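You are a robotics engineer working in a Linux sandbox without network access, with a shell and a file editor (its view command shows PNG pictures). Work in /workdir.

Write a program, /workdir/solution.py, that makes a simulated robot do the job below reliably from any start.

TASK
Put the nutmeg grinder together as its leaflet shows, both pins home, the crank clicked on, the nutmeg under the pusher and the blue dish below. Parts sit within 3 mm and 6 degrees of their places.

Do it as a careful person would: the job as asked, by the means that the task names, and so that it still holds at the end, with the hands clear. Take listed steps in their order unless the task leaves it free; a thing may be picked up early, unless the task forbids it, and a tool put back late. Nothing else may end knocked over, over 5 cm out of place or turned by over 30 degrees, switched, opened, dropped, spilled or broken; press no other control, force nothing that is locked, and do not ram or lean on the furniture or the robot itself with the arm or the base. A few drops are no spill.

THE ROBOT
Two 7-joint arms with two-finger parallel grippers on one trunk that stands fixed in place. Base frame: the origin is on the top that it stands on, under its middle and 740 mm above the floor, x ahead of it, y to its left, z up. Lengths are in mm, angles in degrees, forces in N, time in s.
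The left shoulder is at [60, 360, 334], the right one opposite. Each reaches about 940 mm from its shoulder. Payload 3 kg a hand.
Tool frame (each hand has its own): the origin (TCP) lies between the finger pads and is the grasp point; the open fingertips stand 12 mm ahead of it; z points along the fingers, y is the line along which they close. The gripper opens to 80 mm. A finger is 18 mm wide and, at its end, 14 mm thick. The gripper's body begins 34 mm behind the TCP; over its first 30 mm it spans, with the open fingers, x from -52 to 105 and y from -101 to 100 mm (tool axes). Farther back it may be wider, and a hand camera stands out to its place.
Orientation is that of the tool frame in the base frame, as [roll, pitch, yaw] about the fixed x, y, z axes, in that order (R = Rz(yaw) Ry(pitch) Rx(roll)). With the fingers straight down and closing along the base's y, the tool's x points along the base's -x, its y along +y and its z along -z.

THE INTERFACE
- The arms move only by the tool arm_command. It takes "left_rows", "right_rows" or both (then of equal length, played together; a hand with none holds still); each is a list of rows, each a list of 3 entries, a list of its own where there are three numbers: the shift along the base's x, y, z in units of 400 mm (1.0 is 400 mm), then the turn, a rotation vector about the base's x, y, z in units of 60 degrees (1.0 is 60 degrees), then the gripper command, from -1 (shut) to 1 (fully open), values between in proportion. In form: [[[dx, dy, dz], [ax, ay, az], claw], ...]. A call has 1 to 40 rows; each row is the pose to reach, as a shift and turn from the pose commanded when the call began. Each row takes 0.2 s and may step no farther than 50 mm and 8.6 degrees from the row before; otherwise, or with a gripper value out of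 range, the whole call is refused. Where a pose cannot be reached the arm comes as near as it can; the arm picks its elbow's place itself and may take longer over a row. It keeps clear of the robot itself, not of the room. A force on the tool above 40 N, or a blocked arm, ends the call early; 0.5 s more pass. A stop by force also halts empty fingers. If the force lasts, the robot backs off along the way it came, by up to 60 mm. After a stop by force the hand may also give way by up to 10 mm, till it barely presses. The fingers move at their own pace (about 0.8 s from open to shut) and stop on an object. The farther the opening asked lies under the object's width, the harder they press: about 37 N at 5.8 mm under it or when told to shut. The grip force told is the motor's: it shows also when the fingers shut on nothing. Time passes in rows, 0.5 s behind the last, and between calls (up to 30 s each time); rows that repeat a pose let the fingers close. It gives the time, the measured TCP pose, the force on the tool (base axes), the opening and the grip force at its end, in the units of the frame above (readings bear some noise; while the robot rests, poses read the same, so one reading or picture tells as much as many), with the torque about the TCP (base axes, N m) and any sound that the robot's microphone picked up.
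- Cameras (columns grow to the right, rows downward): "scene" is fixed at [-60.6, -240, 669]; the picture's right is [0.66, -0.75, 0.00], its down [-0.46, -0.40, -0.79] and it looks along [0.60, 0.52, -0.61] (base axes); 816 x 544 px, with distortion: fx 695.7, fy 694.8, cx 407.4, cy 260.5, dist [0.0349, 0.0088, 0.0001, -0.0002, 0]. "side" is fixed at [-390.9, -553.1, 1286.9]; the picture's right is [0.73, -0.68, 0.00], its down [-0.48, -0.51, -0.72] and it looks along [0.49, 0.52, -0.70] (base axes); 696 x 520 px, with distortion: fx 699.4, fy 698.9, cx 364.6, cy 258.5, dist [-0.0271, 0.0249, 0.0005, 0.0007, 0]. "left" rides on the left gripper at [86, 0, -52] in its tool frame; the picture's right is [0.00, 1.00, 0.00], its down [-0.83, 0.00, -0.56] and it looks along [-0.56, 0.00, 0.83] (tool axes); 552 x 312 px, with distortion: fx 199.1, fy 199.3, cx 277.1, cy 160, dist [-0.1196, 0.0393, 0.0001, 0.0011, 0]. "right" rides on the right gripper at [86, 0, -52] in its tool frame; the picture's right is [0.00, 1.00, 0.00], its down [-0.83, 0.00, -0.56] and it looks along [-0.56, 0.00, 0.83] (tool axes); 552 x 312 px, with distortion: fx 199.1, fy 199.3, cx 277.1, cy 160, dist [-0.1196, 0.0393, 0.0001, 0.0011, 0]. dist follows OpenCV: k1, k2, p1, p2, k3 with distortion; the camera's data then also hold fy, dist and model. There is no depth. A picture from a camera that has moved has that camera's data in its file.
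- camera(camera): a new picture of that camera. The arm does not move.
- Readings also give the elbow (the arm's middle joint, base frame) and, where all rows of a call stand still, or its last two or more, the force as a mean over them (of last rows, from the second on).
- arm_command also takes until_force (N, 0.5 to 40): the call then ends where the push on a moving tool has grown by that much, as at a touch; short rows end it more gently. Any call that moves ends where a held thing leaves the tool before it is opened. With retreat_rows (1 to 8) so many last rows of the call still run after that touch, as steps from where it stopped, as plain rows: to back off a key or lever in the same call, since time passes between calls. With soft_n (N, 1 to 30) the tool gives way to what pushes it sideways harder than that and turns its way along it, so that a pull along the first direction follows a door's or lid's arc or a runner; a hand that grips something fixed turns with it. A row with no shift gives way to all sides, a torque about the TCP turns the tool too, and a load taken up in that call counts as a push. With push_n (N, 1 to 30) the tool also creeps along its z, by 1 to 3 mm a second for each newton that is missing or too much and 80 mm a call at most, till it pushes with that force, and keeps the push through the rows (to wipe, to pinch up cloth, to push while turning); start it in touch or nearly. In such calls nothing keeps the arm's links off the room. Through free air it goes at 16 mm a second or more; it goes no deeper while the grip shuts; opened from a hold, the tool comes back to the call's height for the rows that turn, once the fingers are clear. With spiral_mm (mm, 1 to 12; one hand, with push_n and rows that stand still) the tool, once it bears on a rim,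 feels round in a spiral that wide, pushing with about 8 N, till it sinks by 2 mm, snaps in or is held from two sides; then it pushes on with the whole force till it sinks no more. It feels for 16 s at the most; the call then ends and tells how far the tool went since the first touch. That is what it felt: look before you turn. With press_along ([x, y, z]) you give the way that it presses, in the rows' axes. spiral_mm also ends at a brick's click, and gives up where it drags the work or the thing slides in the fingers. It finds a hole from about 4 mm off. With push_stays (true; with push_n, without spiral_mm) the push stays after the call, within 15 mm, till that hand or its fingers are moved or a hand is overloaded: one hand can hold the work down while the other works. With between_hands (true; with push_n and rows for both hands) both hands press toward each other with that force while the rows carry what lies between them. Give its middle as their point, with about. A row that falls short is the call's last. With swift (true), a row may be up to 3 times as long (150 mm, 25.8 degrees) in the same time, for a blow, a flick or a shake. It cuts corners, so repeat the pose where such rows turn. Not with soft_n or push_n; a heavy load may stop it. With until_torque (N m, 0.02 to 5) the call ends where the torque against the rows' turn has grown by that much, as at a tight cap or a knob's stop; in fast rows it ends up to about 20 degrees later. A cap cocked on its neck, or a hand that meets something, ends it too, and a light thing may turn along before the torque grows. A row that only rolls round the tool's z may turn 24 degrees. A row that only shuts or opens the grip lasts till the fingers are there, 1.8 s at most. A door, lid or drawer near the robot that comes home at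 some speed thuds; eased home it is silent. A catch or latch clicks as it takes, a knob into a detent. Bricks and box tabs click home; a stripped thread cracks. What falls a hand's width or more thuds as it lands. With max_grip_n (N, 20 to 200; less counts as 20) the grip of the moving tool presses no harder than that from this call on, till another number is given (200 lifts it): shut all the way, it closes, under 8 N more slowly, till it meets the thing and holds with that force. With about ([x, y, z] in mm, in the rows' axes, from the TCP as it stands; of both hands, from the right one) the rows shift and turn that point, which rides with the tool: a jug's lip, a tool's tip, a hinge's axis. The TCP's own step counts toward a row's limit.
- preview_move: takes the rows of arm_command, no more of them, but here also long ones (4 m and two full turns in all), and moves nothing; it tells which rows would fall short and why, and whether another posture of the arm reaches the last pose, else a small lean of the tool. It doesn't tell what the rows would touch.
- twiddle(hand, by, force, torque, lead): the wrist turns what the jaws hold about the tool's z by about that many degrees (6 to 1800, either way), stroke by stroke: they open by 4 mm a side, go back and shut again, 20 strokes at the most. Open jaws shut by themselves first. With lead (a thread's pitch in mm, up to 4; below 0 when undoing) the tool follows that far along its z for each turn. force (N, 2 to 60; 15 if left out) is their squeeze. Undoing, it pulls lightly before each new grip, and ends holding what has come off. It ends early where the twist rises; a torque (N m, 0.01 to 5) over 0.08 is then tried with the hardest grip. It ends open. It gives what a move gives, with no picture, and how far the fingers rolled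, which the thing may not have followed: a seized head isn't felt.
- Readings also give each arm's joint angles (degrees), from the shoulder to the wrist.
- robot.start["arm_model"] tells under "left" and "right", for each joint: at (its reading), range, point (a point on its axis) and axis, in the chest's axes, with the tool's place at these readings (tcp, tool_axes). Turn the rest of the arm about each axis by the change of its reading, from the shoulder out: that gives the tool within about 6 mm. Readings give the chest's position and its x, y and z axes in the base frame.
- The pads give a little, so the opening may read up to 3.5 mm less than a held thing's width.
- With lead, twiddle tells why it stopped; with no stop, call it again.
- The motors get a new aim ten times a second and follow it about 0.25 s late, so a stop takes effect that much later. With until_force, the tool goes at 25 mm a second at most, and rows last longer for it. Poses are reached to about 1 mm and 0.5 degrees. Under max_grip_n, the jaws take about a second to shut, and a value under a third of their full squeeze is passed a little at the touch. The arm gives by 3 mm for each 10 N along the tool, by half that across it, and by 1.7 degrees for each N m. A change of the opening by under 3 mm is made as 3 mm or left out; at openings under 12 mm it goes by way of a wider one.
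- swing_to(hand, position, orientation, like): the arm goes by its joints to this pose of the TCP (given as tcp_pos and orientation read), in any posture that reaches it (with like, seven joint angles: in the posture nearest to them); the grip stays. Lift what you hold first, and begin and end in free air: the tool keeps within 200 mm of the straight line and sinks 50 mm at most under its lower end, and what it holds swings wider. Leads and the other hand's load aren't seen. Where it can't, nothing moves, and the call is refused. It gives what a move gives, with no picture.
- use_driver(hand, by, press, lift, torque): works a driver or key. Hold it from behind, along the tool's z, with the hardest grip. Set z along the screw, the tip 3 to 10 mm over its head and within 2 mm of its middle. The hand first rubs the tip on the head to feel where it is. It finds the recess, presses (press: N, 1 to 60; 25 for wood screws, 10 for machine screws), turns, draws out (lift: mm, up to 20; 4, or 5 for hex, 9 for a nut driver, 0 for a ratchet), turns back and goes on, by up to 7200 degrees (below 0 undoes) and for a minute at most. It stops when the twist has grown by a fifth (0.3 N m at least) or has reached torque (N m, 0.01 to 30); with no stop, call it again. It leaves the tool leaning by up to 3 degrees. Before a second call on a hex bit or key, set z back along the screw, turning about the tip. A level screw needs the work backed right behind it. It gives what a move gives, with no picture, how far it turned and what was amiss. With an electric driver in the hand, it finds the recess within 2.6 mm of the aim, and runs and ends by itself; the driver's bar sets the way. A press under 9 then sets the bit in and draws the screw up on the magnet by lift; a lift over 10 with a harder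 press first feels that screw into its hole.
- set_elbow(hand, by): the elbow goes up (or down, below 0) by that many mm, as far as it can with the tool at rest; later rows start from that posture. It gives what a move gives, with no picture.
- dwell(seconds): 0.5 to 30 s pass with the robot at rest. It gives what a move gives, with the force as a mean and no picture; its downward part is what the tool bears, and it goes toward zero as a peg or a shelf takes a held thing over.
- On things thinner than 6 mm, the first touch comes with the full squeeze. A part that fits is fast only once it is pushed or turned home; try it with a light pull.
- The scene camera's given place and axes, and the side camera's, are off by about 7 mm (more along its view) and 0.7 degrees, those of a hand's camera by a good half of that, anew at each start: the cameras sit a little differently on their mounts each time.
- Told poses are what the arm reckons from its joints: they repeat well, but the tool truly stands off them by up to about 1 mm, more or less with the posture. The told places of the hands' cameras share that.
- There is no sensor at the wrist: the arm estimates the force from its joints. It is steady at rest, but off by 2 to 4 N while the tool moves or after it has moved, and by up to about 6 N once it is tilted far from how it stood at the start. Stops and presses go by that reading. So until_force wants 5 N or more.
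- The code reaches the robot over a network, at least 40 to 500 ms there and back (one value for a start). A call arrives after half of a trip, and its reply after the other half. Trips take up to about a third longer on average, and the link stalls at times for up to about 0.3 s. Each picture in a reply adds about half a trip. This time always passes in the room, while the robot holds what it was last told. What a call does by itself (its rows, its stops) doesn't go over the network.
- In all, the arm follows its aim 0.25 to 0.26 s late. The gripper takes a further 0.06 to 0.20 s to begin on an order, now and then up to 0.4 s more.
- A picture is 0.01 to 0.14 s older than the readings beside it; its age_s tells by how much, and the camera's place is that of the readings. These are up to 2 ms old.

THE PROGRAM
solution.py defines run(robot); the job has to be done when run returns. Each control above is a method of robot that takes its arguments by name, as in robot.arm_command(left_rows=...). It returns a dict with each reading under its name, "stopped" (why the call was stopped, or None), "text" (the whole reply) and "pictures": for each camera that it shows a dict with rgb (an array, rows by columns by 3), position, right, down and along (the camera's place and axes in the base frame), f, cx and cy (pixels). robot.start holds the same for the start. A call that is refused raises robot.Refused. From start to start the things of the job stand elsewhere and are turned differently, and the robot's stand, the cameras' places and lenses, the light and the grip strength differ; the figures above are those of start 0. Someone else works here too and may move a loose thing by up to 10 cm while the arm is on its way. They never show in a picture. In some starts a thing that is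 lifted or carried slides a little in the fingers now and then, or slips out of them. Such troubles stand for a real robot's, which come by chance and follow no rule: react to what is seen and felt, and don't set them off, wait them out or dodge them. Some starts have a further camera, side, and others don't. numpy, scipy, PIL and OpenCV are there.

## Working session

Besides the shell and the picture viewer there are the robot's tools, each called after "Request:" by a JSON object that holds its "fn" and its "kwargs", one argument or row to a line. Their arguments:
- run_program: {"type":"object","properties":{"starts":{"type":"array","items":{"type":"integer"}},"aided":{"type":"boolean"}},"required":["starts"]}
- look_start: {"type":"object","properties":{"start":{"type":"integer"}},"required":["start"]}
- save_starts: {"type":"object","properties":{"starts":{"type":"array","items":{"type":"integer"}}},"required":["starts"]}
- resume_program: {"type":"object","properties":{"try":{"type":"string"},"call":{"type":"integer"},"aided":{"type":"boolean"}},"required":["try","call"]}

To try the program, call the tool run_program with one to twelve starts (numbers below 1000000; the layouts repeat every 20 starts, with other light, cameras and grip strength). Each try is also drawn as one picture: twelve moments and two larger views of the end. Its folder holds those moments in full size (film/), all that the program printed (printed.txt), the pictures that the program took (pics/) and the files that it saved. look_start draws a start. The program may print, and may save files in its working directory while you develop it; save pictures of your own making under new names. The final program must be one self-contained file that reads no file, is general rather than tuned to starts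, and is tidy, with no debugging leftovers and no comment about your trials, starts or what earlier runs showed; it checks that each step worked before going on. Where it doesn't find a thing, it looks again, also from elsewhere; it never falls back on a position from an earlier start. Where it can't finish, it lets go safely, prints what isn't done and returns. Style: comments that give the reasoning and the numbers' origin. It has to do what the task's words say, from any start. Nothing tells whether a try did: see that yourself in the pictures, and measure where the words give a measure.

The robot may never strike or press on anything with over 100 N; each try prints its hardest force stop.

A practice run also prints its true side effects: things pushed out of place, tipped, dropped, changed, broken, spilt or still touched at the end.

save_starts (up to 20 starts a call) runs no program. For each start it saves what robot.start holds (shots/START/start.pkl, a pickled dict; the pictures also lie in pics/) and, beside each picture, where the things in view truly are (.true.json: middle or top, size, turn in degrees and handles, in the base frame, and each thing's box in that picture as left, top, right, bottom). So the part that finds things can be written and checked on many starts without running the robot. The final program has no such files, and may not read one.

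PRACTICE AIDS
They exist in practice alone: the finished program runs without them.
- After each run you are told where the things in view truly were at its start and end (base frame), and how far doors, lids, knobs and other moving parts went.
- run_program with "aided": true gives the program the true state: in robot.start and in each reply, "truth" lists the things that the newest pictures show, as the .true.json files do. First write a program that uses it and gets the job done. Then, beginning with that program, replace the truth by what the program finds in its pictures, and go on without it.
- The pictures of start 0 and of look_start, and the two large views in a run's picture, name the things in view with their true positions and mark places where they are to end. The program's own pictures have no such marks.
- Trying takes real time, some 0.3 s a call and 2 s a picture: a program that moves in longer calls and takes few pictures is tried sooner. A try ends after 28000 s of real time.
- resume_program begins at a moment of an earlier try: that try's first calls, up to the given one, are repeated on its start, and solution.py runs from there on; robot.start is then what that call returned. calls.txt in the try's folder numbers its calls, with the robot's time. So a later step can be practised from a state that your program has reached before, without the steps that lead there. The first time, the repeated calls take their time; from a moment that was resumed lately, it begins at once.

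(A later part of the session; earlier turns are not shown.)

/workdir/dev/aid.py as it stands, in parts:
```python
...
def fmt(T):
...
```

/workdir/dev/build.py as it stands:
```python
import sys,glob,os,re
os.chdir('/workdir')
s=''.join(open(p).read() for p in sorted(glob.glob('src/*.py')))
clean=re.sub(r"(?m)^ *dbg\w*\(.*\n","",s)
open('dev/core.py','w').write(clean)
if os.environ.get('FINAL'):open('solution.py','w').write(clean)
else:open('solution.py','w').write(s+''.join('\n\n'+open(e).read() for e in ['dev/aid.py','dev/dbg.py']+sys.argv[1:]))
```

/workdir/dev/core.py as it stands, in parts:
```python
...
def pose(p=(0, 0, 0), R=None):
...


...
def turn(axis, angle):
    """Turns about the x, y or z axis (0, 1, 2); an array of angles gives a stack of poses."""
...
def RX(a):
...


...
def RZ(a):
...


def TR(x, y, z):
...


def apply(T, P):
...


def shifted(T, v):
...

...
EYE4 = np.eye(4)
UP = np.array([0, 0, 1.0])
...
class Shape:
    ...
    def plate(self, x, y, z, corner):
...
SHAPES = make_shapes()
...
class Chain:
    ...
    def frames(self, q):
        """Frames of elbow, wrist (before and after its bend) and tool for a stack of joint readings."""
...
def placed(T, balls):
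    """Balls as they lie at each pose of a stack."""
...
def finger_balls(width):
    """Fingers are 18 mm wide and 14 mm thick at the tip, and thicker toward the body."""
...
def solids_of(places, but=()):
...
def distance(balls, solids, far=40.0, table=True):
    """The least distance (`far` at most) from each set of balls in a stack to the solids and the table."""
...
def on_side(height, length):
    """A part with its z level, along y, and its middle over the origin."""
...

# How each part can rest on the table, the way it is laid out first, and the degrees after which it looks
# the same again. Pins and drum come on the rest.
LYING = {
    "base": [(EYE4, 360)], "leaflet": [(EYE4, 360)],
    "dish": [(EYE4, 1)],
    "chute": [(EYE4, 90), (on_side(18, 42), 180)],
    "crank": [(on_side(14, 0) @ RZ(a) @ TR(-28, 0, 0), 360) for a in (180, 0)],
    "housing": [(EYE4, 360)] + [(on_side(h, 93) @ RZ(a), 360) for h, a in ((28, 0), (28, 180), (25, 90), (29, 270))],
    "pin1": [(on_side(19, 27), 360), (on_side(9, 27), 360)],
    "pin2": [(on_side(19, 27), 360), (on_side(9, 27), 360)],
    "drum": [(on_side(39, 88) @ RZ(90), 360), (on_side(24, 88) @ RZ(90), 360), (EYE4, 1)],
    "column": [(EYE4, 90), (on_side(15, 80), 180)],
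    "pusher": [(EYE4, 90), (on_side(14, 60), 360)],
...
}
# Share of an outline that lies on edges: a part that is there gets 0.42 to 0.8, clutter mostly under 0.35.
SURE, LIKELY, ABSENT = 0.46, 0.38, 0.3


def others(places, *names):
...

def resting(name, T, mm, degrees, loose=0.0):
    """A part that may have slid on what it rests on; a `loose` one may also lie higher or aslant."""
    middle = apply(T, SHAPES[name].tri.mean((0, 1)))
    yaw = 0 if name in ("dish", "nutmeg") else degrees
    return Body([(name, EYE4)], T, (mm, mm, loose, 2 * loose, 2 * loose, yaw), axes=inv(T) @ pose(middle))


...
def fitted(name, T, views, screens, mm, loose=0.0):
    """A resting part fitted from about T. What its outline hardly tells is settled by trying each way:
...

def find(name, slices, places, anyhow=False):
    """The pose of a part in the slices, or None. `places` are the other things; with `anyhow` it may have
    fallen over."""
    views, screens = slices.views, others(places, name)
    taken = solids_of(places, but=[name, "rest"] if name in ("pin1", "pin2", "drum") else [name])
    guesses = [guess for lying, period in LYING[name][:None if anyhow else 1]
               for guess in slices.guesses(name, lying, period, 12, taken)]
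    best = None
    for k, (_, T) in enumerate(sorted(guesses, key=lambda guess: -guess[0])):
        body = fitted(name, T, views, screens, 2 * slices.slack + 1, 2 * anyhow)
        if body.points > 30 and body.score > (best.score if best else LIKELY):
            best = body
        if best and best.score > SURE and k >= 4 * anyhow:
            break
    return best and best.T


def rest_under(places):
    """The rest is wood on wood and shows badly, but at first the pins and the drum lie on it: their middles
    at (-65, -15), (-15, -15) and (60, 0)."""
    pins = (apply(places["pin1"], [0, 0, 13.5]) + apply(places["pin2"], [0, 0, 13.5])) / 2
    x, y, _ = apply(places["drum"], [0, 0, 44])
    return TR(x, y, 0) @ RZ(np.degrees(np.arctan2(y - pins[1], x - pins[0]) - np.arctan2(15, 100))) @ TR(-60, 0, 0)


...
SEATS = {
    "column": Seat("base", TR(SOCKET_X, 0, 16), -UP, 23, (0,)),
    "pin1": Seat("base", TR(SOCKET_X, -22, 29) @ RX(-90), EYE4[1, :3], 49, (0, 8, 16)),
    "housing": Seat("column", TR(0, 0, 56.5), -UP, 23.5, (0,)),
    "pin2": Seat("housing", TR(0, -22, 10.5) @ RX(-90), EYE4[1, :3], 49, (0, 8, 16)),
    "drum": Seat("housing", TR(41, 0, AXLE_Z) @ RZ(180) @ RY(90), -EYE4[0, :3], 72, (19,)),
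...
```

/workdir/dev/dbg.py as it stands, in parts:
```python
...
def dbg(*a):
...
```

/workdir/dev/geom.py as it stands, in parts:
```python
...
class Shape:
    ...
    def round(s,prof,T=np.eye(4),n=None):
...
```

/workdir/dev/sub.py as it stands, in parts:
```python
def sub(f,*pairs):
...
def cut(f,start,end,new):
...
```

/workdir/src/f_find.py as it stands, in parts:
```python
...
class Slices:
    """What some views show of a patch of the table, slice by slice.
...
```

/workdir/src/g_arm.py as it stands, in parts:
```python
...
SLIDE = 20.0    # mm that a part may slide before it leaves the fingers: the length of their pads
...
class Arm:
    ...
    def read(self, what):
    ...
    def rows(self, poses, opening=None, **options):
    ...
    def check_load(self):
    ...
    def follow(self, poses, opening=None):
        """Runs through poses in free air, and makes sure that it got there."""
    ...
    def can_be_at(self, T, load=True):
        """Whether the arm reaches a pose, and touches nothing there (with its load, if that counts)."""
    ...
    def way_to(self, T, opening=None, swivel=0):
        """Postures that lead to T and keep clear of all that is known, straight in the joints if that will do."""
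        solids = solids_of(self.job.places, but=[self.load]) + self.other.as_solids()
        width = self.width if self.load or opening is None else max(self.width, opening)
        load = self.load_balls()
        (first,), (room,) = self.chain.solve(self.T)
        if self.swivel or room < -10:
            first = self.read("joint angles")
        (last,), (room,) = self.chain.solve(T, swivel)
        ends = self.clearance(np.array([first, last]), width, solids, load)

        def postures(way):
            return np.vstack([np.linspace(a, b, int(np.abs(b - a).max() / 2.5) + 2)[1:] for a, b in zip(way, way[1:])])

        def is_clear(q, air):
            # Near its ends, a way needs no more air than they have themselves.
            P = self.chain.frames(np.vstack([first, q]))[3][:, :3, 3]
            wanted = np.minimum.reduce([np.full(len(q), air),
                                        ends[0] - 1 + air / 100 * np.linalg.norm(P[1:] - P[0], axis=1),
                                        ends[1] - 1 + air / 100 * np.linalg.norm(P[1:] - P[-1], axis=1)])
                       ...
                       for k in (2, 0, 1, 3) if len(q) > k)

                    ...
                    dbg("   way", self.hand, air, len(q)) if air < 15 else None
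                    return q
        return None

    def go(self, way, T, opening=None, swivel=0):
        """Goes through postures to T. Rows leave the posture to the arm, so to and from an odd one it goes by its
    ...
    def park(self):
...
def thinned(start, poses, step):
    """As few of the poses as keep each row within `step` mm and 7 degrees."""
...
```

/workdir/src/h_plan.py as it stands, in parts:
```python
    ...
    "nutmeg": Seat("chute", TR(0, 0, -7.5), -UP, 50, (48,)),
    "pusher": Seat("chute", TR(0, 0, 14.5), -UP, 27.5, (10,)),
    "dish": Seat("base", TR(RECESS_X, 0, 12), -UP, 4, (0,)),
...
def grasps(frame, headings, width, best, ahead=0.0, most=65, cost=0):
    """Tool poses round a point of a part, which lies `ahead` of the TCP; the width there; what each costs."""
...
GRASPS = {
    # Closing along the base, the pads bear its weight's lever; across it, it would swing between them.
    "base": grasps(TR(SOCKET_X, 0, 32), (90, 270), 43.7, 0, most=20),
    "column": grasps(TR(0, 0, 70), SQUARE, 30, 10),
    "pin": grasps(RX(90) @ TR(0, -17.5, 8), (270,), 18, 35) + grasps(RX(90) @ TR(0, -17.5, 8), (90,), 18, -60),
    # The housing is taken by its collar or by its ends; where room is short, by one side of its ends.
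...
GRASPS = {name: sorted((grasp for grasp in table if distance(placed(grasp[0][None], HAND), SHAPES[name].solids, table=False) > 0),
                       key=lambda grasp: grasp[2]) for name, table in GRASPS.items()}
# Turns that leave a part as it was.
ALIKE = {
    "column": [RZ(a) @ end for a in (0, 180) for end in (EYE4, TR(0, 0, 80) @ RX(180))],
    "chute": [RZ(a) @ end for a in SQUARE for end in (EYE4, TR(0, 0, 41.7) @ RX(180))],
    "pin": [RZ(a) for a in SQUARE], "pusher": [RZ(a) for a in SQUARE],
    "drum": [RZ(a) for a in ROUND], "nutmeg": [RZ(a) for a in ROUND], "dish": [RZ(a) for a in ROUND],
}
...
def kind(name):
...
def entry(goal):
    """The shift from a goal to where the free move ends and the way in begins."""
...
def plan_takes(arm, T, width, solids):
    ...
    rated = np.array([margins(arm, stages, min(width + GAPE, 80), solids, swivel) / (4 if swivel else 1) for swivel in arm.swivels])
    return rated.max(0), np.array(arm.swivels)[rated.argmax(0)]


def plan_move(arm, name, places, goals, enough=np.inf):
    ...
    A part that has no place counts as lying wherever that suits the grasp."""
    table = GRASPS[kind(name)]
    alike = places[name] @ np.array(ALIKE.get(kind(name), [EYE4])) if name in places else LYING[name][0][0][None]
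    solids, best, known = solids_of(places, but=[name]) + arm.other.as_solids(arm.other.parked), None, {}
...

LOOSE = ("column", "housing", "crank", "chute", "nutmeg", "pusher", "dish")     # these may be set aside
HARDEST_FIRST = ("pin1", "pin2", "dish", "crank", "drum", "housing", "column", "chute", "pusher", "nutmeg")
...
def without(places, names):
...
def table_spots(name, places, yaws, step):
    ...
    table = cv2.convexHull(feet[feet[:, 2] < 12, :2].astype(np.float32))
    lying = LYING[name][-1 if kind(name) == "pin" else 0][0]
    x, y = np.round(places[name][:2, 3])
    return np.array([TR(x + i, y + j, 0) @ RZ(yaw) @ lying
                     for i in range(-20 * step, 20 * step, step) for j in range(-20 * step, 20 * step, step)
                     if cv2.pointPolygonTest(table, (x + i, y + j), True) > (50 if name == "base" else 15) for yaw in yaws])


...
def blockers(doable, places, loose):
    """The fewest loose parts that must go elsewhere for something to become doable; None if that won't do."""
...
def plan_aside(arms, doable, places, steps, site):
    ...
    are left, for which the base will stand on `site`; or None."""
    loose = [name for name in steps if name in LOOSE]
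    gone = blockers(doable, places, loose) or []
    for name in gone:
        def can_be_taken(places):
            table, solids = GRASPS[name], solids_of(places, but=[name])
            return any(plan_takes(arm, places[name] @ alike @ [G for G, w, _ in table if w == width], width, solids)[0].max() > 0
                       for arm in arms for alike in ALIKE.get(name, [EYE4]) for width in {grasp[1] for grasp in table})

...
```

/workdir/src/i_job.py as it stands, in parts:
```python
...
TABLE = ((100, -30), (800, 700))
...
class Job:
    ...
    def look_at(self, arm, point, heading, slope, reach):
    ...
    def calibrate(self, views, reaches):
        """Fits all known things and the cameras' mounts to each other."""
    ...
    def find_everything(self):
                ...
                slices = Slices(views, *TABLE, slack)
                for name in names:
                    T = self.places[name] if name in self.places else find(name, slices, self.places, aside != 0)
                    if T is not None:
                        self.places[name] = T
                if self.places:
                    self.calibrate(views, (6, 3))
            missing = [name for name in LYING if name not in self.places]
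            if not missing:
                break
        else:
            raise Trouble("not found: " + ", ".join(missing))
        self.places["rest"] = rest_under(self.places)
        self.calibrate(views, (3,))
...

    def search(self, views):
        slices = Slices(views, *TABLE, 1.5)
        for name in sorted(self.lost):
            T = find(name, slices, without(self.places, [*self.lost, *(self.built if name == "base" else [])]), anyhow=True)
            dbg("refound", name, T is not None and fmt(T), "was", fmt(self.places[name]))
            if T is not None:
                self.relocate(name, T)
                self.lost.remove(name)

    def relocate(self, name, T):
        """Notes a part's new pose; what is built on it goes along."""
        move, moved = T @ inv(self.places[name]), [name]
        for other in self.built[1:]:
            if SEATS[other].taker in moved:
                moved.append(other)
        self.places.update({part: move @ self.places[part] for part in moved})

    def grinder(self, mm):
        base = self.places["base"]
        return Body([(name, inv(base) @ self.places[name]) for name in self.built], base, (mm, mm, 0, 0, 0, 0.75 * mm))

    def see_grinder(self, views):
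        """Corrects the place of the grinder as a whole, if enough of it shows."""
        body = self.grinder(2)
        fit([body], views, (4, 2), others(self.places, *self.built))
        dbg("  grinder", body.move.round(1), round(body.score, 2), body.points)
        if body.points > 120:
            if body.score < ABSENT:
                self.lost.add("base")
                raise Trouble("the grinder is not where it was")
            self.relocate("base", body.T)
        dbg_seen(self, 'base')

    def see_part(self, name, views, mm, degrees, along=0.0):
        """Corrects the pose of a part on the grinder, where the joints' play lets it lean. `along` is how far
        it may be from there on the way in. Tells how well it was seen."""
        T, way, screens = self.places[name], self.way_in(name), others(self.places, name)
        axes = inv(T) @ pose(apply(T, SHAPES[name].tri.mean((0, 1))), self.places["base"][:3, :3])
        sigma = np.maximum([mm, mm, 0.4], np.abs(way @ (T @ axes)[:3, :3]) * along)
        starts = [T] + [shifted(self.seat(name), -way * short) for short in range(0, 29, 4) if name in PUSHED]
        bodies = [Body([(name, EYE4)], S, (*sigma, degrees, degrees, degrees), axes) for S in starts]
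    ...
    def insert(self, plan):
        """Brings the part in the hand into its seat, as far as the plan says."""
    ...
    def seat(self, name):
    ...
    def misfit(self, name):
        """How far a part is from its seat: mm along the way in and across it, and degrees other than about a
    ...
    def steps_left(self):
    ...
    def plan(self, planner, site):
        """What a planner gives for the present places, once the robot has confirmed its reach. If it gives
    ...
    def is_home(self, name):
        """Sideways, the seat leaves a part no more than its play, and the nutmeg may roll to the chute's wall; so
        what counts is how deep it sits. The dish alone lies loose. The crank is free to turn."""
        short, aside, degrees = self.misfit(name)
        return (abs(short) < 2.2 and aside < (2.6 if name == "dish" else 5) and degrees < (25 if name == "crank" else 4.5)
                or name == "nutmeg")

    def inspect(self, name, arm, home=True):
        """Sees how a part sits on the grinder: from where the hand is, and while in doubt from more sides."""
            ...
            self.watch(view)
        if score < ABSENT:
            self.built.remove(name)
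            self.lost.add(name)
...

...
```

```bash
cd /workdir/dev && cat sub.py && python3 - <<'E'
from sub import *
sub('f_find.py',
('''# How each part can rest on the table, the way it is laid out first, and the degrees after which it looks
# the same again. Pins and drum come on the rest.
''','''# How each part can rest on the table, the way it is laid out first, and the degrees after which it looks
# the same again.
'''),
('''    "pin1": [(on_side(19, 27), 360), (on_side(9, 27), 360)],
    "pin2": [(on_side(19, 27), 360), (on_side(9, 27), 360)],
    "drum": [(on_side(39, 88) @ RZ(90), 360), (on_side(24, 88) @ RZ(90), 360), (EYE4, 1)],
''','''    "pin1": [(on_side(9, 27), 360)], "pin2": [(on_side(9, 27), 360)],
    "drum": [(on_side(24, 88) @ RZ(90), 360), (EYE4, 1)],
'''),
('''# Share of an outline that lies on edges: a part that is there gets 0.42 to 0.8, clutter mostly under 0.35.
SURE, LIKELY, ABSENT = 0.46, 0.38, 0.3
''','''ON_REST = {"pin1": 10, "pin2": 10, "drum": 15}      # how much higher these lie in the rest's forks and rails
# Share of an outline that lies on edges: a part that is there gets 0.44 to 0.8, clutter mostly under 0.35.
SURE, LIKELY, ABSENT = 0.46, 0.38, 0.3
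'''))
cut('f_find.py','def find(name, slices','def rest_under','''def candidates(name, slices, places, fallen=False):
    """Fits of a part where the slices suggest it, best first. `places` are the other things. One that has
    `fallen` may lie any way, and also on the rest or the base's plate."""
    views, screens = slices.views, others(places, name)
    taken = solids_of(places, but=[name, "rest"] if name in ON_REST else [name])
    guesses = []
    for lift in {ON_REST.get(name, 0), *((0, 10, 16) if fallen and name in SEATS else ())}:
        for lying, period in LYING[name][:None if fallen else 1]:
            for score, T in slices.guesses(name, TR(0, 0, lift) @ lying, period, 12, taken):
                under = np.r_[middle_of(name, T)[:2], lift - 6, 0][None, None]
                if not (fallen and lift) or distance(under, solids_of(places, but=[name]), table=False)[0] < 3:
                    guesses.append((score, T))
    bodies = []
    for k, (_, T) in enumerate(sorted(guesses, key=lambda guess: -guess[0])[:16]):
        body = fitted(name, T, views, screens, 2 * slices.slack + 1, 2 * fallen)
        if body.points > 30:
            bodies = sorted(bodies + [body], key=lambda body: -body.score)
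        if bodies and bodies[0].score > SURE and k >= 5 * fallen:
            break
    return bodies


''')
sub('f_find.py',('''def resting(name, T, mm''','''def middle_of(name, T):
    return apply(T, SHAPES[name].tri.mean((0, 1)))


def resting(name, T, mm'''),
('''    middle = apply(T, SHAPES[name].tri.mean((0, 1)))
    yaw =''','''    yaw ='''),
('axes=inv(T) @ pose(middle))','axes=inv(T) @ pose(middle_of(name, T)))'))
E
grep -n "tri.mean" ../src/*.py; python3 -c "
from core import *
for n in SHAPES:
    P=SHAPES[n].tri.reshape(-1,3);print(n,P.mean(0).round(1),((P.min(0)+P.max(0))/2).round(1))"
```

```text
def sub(f,*pairs):
    s=open('/workdir/src/'+f).read()
    for a,b in pairs:
        assert s.count(a)==1,(f,a,s.count(a))
        s=s.replace(a,b)
    open('/workdir/src/'+f,'w').write(s)
def cut(f,start,end,new):
    s=open('/workdir/src/'+f).read();assert s.count(start)==1,(start,s.count(start));a=s.index(start);b=s.index(end,a) if end else len(s)
    open('/workdir/src/'+f,'w').write(s[:a]+new+s[b:])
../src/f_find.py:133:    return apply(T, SHAPES[name].tri.mean((0, 1)))
../src/i_job.py:168:        axes = inv(T) @ pose(apply(T, SHAPES[name].tri.mean((0, 1))), self.places["base"][:3, :3])
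../src/i_job.py:435:        middle, way = SHAPES[name].tri.mean((0, 1)) * (name != "crank"), self.way_in(name)
../src/i_job.py:537:        middle = apply(expected, SHAPES[name].tri.mean((0, 1)))
base [-6.8  0.  12.2] [ 0.   0.  19.2]
column [-0.  -0.  39.9] [ 0.   0.  39.9]
housing [-0.9 -0.  53.5] [-2.   0.  46.2]
pin [ 0.  -0.  23.9] [ 0.   0.  13.5]
drum [-0.   0.  31.5] [ 0.   0.  43.8]
crank [32.5  0.  -3. ] [27.6  0.  -2.9]
chute [ 0.  -0.  20.6] [ 0.   0.  20.6]
nutmeg [-0. -0. 11.] [ 0.  0. 11.]
pusher [-0.  -0.  46.5] [ 0.  0. 30.]
dish [-0.  -0.  12.2] [ 0.   0.  11.7]
rest [ 0.  -0.   4.8] [0.  0.  4.8]
leaflet [  0.   75.9 134.4] [  0.   75.9 134.4]
pin1 [ 0.  -0.  23.9] [ 0.   0.  13.5]
pin2 [ 0.  -0.  23.9] [ 0.   0.  13.5]
```

```bash
cd /workdir/dev && python3 - <<'E'
from sub import *
sub('f_find.py',('bodies[0].score > SURE and k >= 5 * fallen','bodies[0].score > SURE and k >= (5 if fallen else 1)'))
sub('i_job.py',
('''                for name in names:
                    T = self.places[name] if name in self.places else find(name, slices, self.places, aside != 0)
                    if T is not None:
                        self.places[name] = T
                if self.places:
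                    self.calibrate(views, (6, 3))
            missing = [name for name in LYING if name not in self.places]
''','''                for name in names:
                    bodies = [] if name in self.places else candidates(name, slices, self.places)
                    if bodies and bodies[0].score > (SURE if name in SEATS else LIKELY):
                        self.places[name] = bodies[0].T
                if self.places:
                    self.calibrate(views, (6, 3))
            # The hand goes down for a closer look only when it knows where the leaflet stands.
            for name in SEATS if "leaflet" in self.places else ():
                if name not in self.places:
                    self.locate(name, slices, dict(self.places), False)
            missing = [name for name in LYING if name not in self.places]
'''),
('''pose(apply(T, SHAPES[name].tri.mean((0, 1))), self''','pose(middle_of(name, T), self'),
('''        middle = apply(expected, SHAPES[name].tri.mean((0, 1)))
''','''        middle = middle_of(name, expected)
'''),
('''    def inspect(self, name, arm, home=True):''','''    def inspect(self, name, arm, home=True, least=ABSENT):'''),
('''        if score < ABSENT:
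            self.built.remove(name)''','''        if score < least:
            self.built.remove(name)'''),
('''        """Sideways, the seat leaves a part no more than its play, and the nutmeg may roll to the chute's wall; so
        what counts is how deep it sits. The dish alone lies loose. The crank is free to turn."""
        short, aside, degrees = self.misfit(name)
        return (abs(short) < 2.2 and aside''','''        """Sideways, the seat leaves a part no more than its play, and the nutmeg may roll to the chute's wall; so
        what counts is how deep it sits. Pictures tell a height less well than a length, but there the part's weight
        helps it home. The dish alone lies loose. The crank is free to turn."""
        short, aside, degrees = self.misfit(name)
        return (-6 < short < (3.5 if SEATS[name].way[2] else 2.2) and aside'''),
)
cut('i_job.py','    def search(self, views):','    def relocate','''    def search(self, views):
        """Looks for the lost things on the table. The part whose turn it is may also have fallen into its seat."""
        slices = Slices(views, *TABLE, 1.5)
        for name in sorted(self.lost):
            known = without(self.places, [*self.lost, *(self.built if name == "base" else [])])
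            if self.locate(name, slices, known, True):
                self.lost.remove(name)
            elif [name] == self.steps_left()[:1]:
                self.lost.remove(name)
                self.built.append(name)
                last, self.places[name] = self.places[name], self.seat(name)
                try:
                    self.inspect(name, self.left, least=LIKELY)
                except Trouble:
                    self.places[name] = last

    def locate(self, name, slices, known, fallen):
        """Looks from three sides at the places that the slices suggest for a part, and where it was last, till it
        is seen within 120 mm of one. Notes its pose and tells whether it was."""
        bodies, before, tried = candidates(name, slices, known, fallen), dict(self.places), []
        spots = [body.T for body in bodies if body.score > ABSENT]
        if fallen:
            last = pose(middle_of(name, self.places[name]) * [1, 1, 0]) @ LYING[name][0][0]
            spots.insert(int(bool(bodies) and bodies[0].score > SURE), last)
        dbg("locate", name, [(round(b.score, 2), middle_of(name, b.T).round().tolist()) for b in bodies[:4]])
        for T in spots:
            point = middle_of(name, T)
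            if len(tried) < 3 and all(np.linalg.norm(point - other) > 60 for other in tried):
                tried.append(point)
                self.relocate(name, T)      # so that the hand keeps clear of it
                views = [view for heading, slope in ((160, 55), (90, 70), (20, 55))
                         for view in self.look_at(self.left, point, heading, slope, 200)]
                close = Slices(views, point[:2] - 120, point[:2] + 120, 1.5)
                found = candidates(name, close, known, fallen) if views else bodies
                dbg("  close", point.round(), len(views), [(round(b.score, 2), middle_of(name, b.T).round().tolist()) for b in found[:3]])
                dbg_true(name, point)
                if found and found[0].score > LIKELY:
                    self.relocate(name, found[0].T)
                    dbg("refound", name, fmt(found[0].T))
                    return True
        self.places = before
        return False

''')
sub('i_job.py',('''        move, moved = T @ inv(self.places[name]), [name]
        for other in self.built[1:]:
            if SEATS[other].taker in moved:
                moved.append(other)
        self.places.update({part: move @ self.places[part] for part in moved})
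''','''        poses = {name: T}
        for other in self.built[1:]:
            if SEATS[other].taker in poses:
                poses[other] = T @ inv(self.places[name]) @ self.places[other]
        self.places.update(poses)
'''))
sub('h_plan.py',
('TR(0, 0, 14.5), -UP, 27.5, (10,))','TR(0, 0, 13.5), -UP, 28.5, (11,))'),
('''# Turns that leave a part as it was.''','''# Just to be moved aside, the crank can also be taken across its arm: by its hub's ends, or by ball and arm.
HOLDS = {**GRASPS, "crank": GRASPS["crank"] + [
    grasp for up in (1, -1) for x, y, width in ((0, -11, 22), (55.5, 11.6, 32.4))
    for grasp in grasps(RX(-90 * up) @ TR(x, up * y, 0), (0, 180), width, 0, 3.5, 35, cost=3)]}
# Turns that leave a part as it was.'''),
('''    return rated.max(0), np.array(arm.swivels)[rated.argmax(0)]''','''    alone = distance(placed(T, finger_balls(width)), solids, 1, table=False) > 0     # nothing else between the fingers
    return np.where(alone, rated.max(0), -99), np.array(arm.swivels)[rated.argmax(0)]'''),
('''    table = GRASPS[kind(name)]
''','''    table = (HOLDS if goals[0].seat is None else GRASPS)[kind(name)]
'''),
('''    lying = LYING[name][-1 if kind(name) == "pin" else 0][0]
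''',''),
('RZ(yaw) @ lying\n','RZ(yaw) @ LYING[name][0][0]\n'),
('''    loose = [name for name in steps if name in LOOSE]
    gone = blockers(doable, places, loose) or []
''','''    gone = blockers(doable, places, sorted(steps, key=lambda name: name in LOOSE)) or []
'''),
('table, solids = GRASPS[name], solids_of','table, solids = HOLDS[kind(name)], solids_of'),
('for alike in ALIKE.get(name, [EYE4]) for width','for alike in ALIKE.get(kind(name), [EYE4]) for width'),
('# these may be set aside','# these stand on the bare table'),
)
sub('g_arm.py',('''                    return q
        return None
''','''                    return q
        dbg("   no way", self.hand, round(room, 1), ends.round(1), first.round(), last.round(), self.read("joint angles").round())
        return None
'''))
E
cat >> dbg.py <<'E'
def dbg_true(name,near):
    key={'drum':'grating','base':'iron'}.get(kind(name),kind(name))
    for t in TRUTH.get('now') or []:
        if key in t['name']:dbg('  TRUE',name,t['centre'],t.get('size'),t['yaw'])
E
cat > drop.py <<'E'
# dev only: lets go of each part once on its way to the seat
import random
_rng=random.Random(int(_time.time()*1000));DROP={n for n in SEATS if _rng.random()<DROP_P}
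_insert=Job.insert
def _insert2(self,plan):
    arm=plan.arm
    if plan.name in DROP:
        DROP.remove(plan.name);T=shifted(plan.goal.pose@inv(arm.grip),entry(plan.goal));arm.other.park();high=shifted(T,UP*SLIDE);T=high if arm.can_be_at(high) else T
        way=arm.way_to(T)
        if way is not None and not arm.swivel:
            poses=thinned(arm.T,list(arm.chain.frames(way)[3]),25);k=_rng.randrange(len(poses))+1
            arm.follow(poses[:k]);dbg('DROP',plan.name,k,len(poses),middle_of(plan.name,arm.T@arm.grip).round())
            arm.rows([arm.T]*3,arm.held_width+6);arm.rows([arm.T]*3,0);self.reply['stopped']='left the tool';arm.check_load()
    return _insert(self,plan)
Job.insert=_insert2
E
echo "DROP_P=0.5" > p5.py; cd .. && python3 dev/build.py && cd dev && export OMP_NUM_THREADS=1 OPENBLAS_NUM_THREADS=1; python3 t43.py 2>&1 | sed -n 7,11p; cat ../shots/20/pics/000_scene.true.json | head -c 600
```

```text
NONE 0.4782898426055908
aside ('crank', '5/t30', '[298.8, 123.2, 14.0] [90.0, 0.0, 135.0]') 4.761800765991211
NONE 0.549522876739502
aside ('crank', '6/t30', '[298.8, 123.2, 14.0] [90.0, 0.0, 135.0]') 4.722519874572754
R2/t31 1.5059261322021484
{"time_s": 0.0, "things": [{"name": "iron grinder base", "centre": [438.0, 352.0, 20.0], "size": [150.0, 104.0, 39.0], "yaw": 0.0, "tilt": 0, "foot_top_z": [0.0, 39.0], "box": [465, 313, 597, 403]}, {"name": "square column", "centre": [305.0, 348.0, 40.0], "size": [30.0, 30.0, 80.0], "yaw": 3.0, "tilt": 0, "foot_top_z": [0.0, 80.0], "box": [441, 266, 472, 328]}, {"name": "lock pin", "centre": [385.0, 147.0, 19.0], "size": [18.0, 18.0, 71.0], "yaw": 11.0, "tilt": 90, "foot_top_z": [10.0, 28.0], "box": [363, 384, 405, 424]}, {"name": "grinder housing", "centre": [184.0, 179.0, 47.0], "size": [54
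```

```bash
cd /workdir/dev && python3 - <<'E'
from sub import *
sub('h_plan.py',('''    x, y = np.round(places[name][:2, 3])
''','''    x, y = np.round(places[name][:2, 3])
    inset = {"base": 50, "drum": 40, "crank": 32, "pin": 25}.get(kind(name), 15)     # keeps all its feet inside
'''),('> (50 if name == "base" else 15) for yaw','> inset for yaw'))
E
sed -i "s/t\['centre'\],t.get('size'),t\['yaw'\])/t['centre'],'yaw',t['yaw'],'tilt',t.get('tilt'),t.get('foot_top_z'))/" dbg.py; cd .. && python3 dev/build.py dev/p5.py dev/drop.py
```

```text
(no output)
```

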